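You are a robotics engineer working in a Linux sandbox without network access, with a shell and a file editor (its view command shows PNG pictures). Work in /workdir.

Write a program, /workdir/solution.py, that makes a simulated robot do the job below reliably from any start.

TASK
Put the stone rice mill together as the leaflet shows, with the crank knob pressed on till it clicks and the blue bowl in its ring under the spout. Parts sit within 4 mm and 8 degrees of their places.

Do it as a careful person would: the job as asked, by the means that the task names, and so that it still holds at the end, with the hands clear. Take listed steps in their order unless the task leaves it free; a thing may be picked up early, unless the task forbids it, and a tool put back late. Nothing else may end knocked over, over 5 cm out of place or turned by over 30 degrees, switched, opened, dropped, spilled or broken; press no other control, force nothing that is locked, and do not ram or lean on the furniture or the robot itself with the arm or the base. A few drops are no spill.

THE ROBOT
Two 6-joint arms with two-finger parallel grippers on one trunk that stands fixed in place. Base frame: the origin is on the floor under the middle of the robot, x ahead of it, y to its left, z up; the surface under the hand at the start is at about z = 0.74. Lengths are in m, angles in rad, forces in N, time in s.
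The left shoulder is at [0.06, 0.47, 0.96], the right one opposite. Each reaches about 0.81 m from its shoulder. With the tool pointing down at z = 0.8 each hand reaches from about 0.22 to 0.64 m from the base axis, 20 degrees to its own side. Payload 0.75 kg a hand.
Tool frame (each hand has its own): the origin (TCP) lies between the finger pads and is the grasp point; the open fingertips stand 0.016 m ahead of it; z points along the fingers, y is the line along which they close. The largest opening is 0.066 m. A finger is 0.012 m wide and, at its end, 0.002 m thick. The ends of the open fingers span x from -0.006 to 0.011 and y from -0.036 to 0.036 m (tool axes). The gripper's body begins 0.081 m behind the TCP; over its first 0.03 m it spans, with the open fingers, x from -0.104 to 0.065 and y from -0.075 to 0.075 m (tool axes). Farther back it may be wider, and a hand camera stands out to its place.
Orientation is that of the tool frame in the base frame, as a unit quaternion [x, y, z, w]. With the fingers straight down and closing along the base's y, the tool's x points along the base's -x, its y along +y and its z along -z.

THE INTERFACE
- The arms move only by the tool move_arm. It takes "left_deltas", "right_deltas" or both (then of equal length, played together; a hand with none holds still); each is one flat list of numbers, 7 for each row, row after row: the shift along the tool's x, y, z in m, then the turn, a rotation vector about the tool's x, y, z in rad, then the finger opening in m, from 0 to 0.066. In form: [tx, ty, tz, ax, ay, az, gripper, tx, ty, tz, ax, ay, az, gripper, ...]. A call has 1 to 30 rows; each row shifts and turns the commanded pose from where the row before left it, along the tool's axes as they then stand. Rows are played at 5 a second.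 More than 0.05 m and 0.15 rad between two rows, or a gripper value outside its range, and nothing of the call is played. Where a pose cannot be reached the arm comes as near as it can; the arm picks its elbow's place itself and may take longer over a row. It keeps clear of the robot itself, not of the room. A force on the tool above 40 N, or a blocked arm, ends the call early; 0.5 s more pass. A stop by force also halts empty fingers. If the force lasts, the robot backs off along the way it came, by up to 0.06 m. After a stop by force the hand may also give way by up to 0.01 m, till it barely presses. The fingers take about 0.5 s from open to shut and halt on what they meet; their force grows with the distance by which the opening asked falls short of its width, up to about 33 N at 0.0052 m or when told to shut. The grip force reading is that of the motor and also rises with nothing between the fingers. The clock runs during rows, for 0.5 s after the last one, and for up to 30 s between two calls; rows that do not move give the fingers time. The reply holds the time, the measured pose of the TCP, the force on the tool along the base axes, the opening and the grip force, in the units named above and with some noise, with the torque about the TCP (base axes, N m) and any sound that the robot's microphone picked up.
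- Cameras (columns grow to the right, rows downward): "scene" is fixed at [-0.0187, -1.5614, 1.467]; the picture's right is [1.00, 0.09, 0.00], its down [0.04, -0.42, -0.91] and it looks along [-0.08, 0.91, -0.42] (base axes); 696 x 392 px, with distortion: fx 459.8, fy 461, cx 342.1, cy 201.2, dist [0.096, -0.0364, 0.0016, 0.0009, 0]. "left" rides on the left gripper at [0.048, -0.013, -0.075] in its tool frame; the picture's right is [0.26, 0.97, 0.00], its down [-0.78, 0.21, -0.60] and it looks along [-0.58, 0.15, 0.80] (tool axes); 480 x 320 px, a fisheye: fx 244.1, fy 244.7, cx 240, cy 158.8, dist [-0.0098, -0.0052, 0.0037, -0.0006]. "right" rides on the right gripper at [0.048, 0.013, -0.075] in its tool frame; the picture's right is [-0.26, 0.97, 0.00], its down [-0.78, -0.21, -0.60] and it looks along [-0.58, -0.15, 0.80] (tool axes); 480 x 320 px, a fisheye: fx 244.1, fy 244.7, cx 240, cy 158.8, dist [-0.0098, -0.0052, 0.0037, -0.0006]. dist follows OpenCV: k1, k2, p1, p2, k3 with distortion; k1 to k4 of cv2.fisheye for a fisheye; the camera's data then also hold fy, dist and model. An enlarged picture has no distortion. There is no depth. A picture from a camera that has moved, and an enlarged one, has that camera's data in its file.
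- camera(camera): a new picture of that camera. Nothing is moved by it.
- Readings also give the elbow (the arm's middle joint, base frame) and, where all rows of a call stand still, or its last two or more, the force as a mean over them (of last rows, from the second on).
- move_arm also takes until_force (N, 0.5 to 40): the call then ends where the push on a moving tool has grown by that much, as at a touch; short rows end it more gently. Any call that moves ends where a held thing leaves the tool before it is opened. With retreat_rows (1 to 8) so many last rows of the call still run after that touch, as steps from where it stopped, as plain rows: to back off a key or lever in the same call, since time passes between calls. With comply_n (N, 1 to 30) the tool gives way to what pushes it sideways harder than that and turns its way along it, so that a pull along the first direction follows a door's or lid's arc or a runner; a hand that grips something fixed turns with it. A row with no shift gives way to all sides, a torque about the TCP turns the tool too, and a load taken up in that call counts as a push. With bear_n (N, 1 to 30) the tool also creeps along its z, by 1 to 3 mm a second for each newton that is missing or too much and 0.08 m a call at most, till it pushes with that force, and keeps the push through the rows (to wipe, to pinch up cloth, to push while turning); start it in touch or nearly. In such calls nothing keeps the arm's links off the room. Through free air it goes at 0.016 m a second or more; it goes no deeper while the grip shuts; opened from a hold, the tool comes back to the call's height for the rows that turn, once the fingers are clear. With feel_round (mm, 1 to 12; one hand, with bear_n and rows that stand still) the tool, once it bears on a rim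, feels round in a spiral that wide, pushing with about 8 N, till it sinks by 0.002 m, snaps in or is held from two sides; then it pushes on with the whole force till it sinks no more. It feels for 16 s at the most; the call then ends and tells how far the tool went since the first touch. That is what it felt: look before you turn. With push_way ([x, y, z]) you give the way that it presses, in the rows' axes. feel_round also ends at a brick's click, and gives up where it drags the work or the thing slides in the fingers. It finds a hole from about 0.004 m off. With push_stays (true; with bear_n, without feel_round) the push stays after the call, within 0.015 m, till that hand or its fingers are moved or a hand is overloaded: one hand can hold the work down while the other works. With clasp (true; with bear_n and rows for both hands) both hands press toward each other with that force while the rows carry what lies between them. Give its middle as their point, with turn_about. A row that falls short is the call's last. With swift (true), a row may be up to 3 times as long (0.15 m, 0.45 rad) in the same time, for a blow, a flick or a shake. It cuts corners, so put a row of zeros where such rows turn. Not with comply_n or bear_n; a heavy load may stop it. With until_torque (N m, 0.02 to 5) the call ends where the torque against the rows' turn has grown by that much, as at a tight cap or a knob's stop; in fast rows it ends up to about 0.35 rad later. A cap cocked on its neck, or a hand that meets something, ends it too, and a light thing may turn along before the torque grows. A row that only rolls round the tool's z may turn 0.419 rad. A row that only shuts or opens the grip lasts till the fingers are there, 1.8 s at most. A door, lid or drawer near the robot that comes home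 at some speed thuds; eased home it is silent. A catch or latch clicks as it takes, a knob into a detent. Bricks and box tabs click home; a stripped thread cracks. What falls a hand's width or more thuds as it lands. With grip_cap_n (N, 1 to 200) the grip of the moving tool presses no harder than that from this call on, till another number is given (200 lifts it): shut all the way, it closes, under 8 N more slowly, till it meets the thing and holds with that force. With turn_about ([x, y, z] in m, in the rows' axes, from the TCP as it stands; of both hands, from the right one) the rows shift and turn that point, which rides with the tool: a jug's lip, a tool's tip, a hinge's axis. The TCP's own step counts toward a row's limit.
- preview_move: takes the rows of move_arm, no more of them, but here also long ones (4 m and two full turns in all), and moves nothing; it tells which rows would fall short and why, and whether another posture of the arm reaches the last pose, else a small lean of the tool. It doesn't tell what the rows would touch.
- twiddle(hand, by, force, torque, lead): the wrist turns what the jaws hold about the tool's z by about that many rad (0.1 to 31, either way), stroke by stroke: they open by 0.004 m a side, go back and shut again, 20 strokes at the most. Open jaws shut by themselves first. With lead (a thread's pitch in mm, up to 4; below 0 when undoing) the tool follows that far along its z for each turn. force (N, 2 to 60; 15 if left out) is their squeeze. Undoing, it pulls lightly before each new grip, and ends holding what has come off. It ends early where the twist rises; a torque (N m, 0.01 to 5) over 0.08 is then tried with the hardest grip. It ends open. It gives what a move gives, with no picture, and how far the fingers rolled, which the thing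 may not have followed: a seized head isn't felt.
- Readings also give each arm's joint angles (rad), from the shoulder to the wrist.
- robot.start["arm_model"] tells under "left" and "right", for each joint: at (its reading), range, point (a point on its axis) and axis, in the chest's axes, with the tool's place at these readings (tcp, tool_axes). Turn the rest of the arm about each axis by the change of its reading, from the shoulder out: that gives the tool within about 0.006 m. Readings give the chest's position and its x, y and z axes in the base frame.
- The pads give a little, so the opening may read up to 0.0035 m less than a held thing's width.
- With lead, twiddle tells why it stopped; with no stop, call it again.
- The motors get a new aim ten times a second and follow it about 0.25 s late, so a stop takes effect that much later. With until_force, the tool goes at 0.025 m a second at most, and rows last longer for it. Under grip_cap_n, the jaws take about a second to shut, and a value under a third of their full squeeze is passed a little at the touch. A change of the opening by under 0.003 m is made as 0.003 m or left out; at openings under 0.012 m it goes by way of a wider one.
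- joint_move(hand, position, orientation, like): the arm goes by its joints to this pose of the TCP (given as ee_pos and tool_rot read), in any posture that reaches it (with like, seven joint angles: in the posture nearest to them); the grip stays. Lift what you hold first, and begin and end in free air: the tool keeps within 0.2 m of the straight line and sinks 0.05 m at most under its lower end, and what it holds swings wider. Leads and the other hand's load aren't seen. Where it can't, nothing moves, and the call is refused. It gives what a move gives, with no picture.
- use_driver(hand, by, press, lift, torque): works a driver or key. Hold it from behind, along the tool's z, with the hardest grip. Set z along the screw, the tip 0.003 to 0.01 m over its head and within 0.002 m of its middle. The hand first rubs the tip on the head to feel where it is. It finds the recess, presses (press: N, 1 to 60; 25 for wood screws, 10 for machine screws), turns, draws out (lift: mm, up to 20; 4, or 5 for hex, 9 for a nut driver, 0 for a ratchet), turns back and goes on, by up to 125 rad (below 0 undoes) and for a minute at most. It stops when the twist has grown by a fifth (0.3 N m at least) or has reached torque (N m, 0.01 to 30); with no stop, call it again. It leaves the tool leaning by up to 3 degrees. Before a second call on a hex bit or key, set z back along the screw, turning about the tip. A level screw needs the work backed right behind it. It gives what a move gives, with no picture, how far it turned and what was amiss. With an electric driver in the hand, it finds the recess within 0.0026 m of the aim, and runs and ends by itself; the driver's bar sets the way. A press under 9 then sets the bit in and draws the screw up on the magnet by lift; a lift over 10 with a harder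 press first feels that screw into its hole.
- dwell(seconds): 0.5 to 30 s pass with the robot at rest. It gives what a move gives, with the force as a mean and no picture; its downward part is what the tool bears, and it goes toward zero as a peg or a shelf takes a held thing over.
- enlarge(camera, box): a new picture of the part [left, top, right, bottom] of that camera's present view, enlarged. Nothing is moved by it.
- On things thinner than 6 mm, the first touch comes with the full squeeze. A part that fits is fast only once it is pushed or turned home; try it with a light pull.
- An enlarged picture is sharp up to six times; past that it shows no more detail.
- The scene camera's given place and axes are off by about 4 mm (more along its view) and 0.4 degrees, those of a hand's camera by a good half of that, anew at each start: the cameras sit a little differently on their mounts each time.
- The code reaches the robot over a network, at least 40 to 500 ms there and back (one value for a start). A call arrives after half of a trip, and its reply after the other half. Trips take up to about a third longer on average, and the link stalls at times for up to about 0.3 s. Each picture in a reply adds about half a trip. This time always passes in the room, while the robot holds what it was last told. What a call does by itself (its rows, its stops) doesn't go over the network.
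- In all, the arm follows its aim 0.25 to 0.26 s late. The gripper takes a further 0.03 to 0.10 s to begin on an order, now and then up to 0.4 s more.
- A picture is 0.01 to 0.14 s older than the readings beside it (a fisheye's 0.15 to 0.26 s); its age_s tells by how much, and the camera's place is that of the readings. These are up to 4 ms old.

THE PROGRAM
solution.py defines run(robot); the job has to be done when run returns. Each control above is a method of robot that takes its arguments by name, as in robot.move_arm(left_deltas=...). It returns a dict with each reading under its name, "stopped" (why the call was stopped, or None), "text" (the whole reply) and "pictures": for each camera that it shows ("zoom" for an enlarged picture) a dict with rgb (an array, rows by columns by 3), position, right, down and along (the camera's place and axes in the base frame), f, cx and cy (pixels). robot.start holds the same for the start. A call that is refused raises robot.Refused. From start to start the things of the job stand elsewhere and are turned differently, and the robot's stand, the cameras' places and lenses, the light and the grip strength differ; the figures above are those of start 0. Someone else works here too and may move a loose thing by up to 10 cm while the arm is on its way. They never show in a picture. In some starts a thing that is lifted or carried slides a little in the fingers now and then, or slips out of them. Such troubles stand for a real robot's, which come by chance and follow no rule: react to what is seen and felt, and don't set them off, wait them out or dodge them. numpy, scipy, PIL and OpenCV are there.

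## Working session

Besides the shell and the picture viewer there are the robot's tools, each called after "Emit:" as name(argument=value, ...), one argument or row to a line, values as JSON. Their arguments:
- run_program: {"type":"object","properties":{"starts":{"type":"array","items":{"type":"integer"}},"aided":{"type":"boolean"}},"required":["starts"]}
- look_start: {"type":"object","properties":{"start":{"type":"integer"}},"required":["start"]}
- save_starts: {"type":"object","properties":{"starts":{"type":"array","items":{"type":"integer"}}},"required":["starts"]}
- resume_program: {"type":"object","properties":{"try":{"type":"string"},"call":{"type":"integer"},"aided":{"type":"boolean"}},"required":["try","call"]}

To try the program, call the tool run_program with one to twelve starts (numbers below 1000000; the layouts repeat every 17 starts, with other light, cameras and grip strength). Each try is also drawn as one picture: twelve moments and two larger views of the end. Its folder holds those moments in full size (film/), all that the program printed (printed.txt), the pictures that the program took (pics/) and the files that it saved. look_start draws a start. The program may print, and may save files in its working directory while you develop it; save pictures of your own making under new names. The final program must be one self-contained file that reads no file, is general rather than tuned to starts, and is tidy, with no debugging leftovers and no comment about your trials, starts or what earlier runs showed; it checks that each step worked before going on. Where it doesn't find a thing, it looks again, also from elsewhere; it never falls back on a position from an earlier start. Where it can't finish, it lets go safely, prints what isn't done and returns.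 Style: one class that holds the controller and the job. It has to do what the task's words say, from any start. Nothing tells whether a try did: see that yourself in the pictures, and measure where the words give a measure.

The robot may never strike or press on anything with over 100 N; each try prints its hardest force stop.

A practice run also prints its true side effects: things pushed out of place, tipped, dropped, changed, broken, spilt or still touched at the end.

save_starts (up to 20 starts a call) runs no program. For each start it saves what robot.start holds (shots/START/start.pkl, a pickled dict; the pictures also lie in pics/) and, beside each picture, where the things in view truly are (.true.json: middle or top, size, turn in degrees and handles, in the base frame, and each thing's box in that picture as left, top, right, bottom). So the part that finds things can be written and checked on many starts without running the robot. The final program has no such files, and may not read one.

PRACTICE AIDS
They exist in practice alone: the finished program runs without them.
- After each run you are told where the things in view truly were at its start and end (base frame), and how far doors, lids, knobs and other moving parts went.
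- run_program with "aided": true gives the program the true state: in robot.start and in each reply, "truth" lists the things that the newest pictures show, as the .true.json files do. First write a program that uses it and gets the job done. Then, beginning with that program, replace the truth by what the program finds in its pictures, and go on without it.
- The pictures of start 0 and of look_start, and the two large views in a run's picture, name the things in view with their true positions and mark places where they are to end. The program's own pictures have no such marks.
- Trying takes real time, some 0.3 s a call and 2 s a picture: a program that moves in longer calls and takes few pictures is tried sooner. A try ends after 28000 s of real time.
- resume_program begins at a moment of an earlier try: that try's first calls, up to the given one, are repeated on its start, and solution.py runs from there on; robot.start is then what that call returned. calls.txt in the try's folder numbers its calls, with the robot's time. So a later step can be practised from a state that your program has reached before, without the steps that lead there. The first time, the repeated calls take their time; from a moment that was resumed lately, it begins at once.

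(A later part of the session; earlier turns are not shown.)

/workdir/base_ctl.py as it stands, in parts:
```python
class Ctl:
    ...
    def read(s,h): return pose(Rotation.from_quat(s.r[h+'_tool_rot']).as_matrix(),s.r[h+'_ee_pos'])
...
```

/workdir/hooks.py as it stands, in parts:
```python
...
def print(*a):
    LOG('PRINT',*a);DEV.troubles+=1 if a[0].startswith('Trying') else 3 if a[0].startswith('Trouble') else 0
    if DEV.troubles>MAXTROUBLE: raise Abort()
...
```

View /workdir/runs/069_start322/film.png

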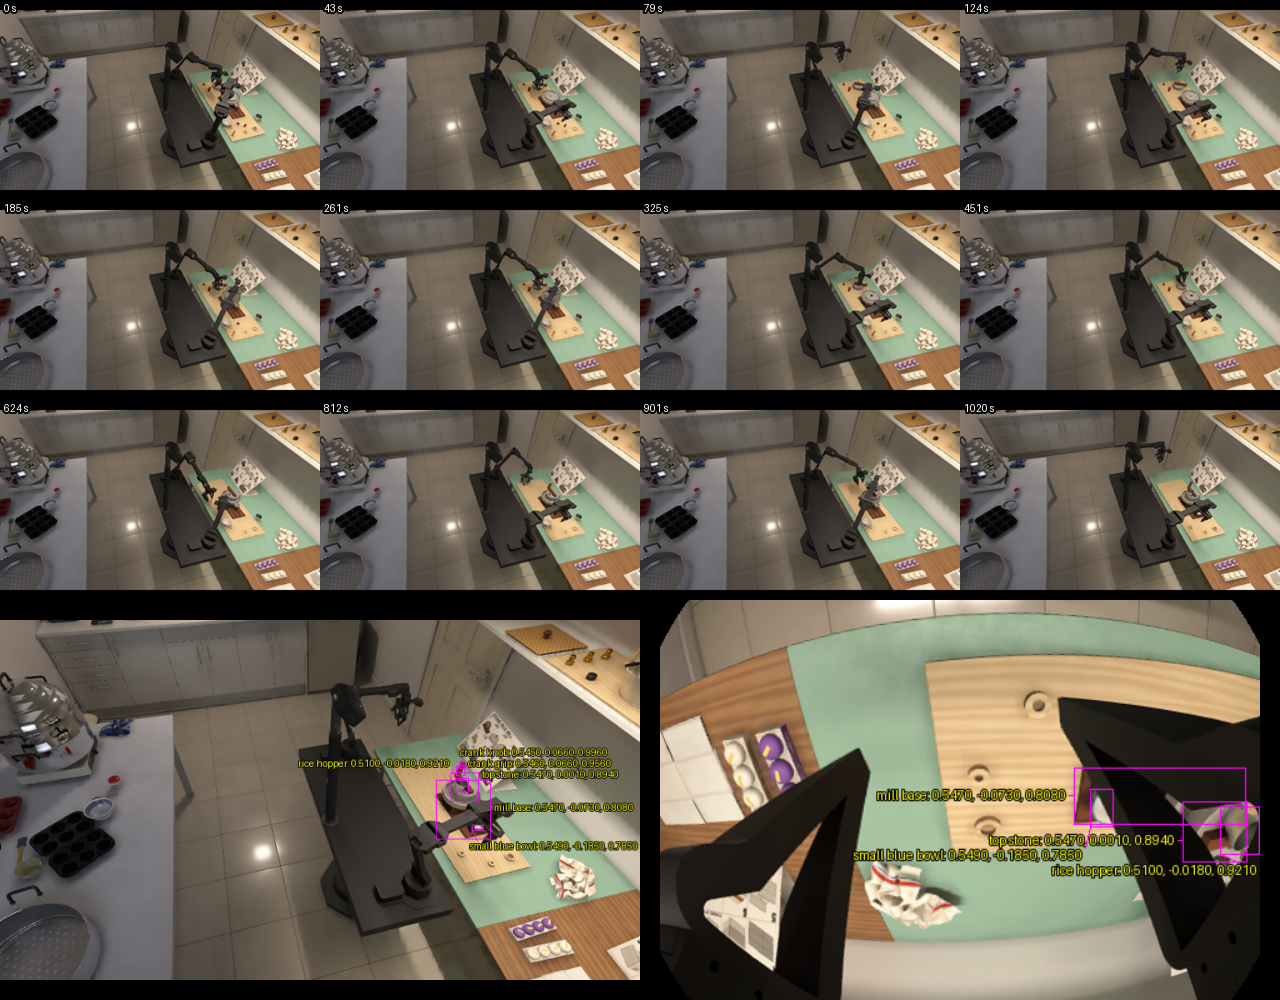

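```bash
cd /workdir && cmp solution.py final_069.py && echo same; wc -l solution.py; ls resume.txt 2>&1; python3 -c "import ast;t=ast.parse(open('solution.py').read());print([ (type(n).__name__, getattr(n,'name','')) for n in t.body if isinstance(n,(ast.ClassDef,ast.FunctionDef))])"; grep -nE "open\(|pickle|np\.load|imread|imwrite|truth" solution.py | head; ls runs | tail -14
```

```text
same
1938 solution.py
ls: cannot access 'resume.txt': No such file or directory
[('FunctionDef', 'norm'), ('FunctionDef', 'unit'), ('FunctionDef', 'wrap'), ('FunctionDef', 'shift'), ('FunctionDef', 'turn'), ('FunctionDef', 'spin'), ('FunctionDef', 'twist'), ('FunctionDef', 'gap'), ('FunctionDef', 'inverse'), ('FunctionDef', 'origin'), ('FunctionDef', 'rotation_vector'), ('FunctionDef', 'rotate'), ('FunctionDef', 'apply'), ('FunctionDef', 'heading'), ('FunctionDef', 'angle_between'), ('FunctionDef', 'turn_onto'), ('FunctionDef', 'changed'), ('FunctionDef', 'grid'), ('FunctionDef', 'span'), ('FunctionDef', 'other'), ('FunctionDef', 'arm_frames'), ('FunctionDef', 'forward'), ('FunctionDef', 'joints'), ('FunctionDef', 'jacobian'), ('FunctionDef', 'joint_room'), ('FunctionDef', 'lathe'), ('FunctionDef', 'hull'), ('FunctionDef', 'block'), ('FunctionDef', 'finger'), ('FunctionDef', 'solid_rim'), ('FunctionDef', 'solid_hit'), ('FunctionDef', 'solid_distance'), ('FunctionDef', 'hit'), ('FunctionDef', 'distance'), ('FunctionDef', 'skin'), ('FunctionDef', 'resting_pose'), ('FunctionDef', 'holds'), ('FunctionDef', 'new_part'), ('FunctionDef', 'leaflet_parts'), ('FunctionDef', 'project'), ('FunctionDef', 'rays'), ('FunctionDef', 'in_picture'), ('FunctionDef', 'pixel_size'), ('FunctionDef', 'middle_of'), ('FunctionDef', 'outline'), ('FunctionDef', 'edge_directions'), ('FunctionDef', 'agreement'), ('FunctionDef',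 'search'), ('FunctionDef', 'nearby_edges'), ('FunctionDef', 'slack'), ('FunctionDef', 'fit'), ('FunctionDef', 'sight_mill'), ('FunctionDef', 'spot_mill'), ('FunctionDef', 'bed_colour'), ('FunctionDef', 'coloured'), ('FunctionDef', 'spot_board'), ('FunctionDef', 'silhouette'), ('FunctionDef', 'on_level'), ('FunctionDef', 'colour_spots'), ('FunctionDef', 'share_in_view'), ('FunctionDef', 'rate'), ('FunctionDef', 'rest_slack'), ('FunctionDef', 'settle'), ('FunctionDef', 'settled'), ('FunctionDef', 'nearest_likeness'), ('FunctionDef', 'rests_at'), ('FunctionDef', 'supported'), ('FunctionDef', 'identify'), ('FunctionDef', 'gripper_points'), ('FunctionDef', 'gripper_body'), ('FunctionDef', 'arm_bodies'), ('FunctionDef', 'clearance'), ('FunctionDef', 'strain'), ('FunctionDef', 'viewpoints'), ('FunctionDef', 'straight'), ('FunctionDef', 'sweep'), ('FunctionDef', 'raised'), ('FunctionDef', 'hoisted'), ('FunctionDef', 'route'), ('FunctionDef', 'posture_cost'), ('FunctionDef', 'cramp'), ('FunctionDef', 'best_hold'), ('FunctionDef', 'resting_place'), ('FunctionDef', 'free_places'), ('FunctionDef', 'drag_places'), ('FunctionDef', 'can_hoist'), ('FunctionDef', 'plan_carry'), ('FunctionDef', 'pokes'), ('FunctionDef', 'top_pokes'), ('FunctionDef', 'bar_pokes'), ('FunctionDef', 'best_poke'), ('ClassDef', 'MillAssembler'), ('FunctionDef', 'run')]
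068_start316
068_start317
069_start318
069_start319
069_start320
069_start322
069_start323
069_start324
069_start325
069_start326
069_start327
069_start328
069_start329
069_start330
```

```bash
cd /workdir && sed -n 1,60p chk.py; ls runs/069_start319; for d in runs/069_*; do echo "== $d"; cat $d/printed.txt | tail -5; done
```

```text
# usage: python3 chk.py < text with "truly, at the end" lines
import re,sys,numpy as np
for line in sys.stdin:
    if not line.strip(): continue
    tag,line=line.split(':',1)
    T={m[1].strip():(np.array(eval(m[2]))*1e3,float(m[3])) for m in re.finditer(r'([a-z ]+) middle (\[.*?\]), turned (-?[\d.]+)',line)}
    c,a=T['mill base'];a=np.radians(a);u=np.array([np.cos(a),np.sin(a),0]);v=np.array([-u[1],u[0],0]);o=c*[1,1,0]-57.5*u;Z=np.array([0,0,1])
    W={'top stone':o-17.5*u+894*Z,'crank pin':o-83*u+949*Z,'crank grip':o-83*u+956*Z,'crank knob':o-83*u+996*Z,'rice hopper':o-38*v+921*Z,'small blue bowl':o+169.5*u+785*Z,'pivot peg':o+863*Z,'bronze bush':o+873*Z}
    print(tag,' '.join('%s %.1f'%(n.split()[-1],np.linalg.norm(T[n][0]-w)) for n,w in W.items() if n in T),'turn %.0f'%((T['top stone'][1]-np.degrees(a))%360-180))
calls.txt
film
film.png
pics
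printed.txt
solution.py
== runs/069_start318
The mill is put together.
== runs/069_start319
Trying again: the left arm was stopped: stopped in row 30 (left hand): the force on the tool passed its limit at 40 N (the readings are from after the stop); the commanded pose is now the measured one.
The mill is put together.
== runs/069_start320
The mill is put together.
== runs/069_start322
Trouble: the left arm was stopped: stopped in row 13 (left hand): the held thing left the tool; the commanded pose is now the measured one.
The mill is put together.
== runs/069_start323
The mill is put together.
== runs/069_start324
The mill is put together.
== runs/069_start325
The mill is put together.
== runs/069_start326
The mill is put together.
== runs/069_start327
The mill is put together.
== runs/069_start328
The mill is put together.
== runs/069_start329
The mill is put together.
== runs/069_start330
The mill is put together.
```

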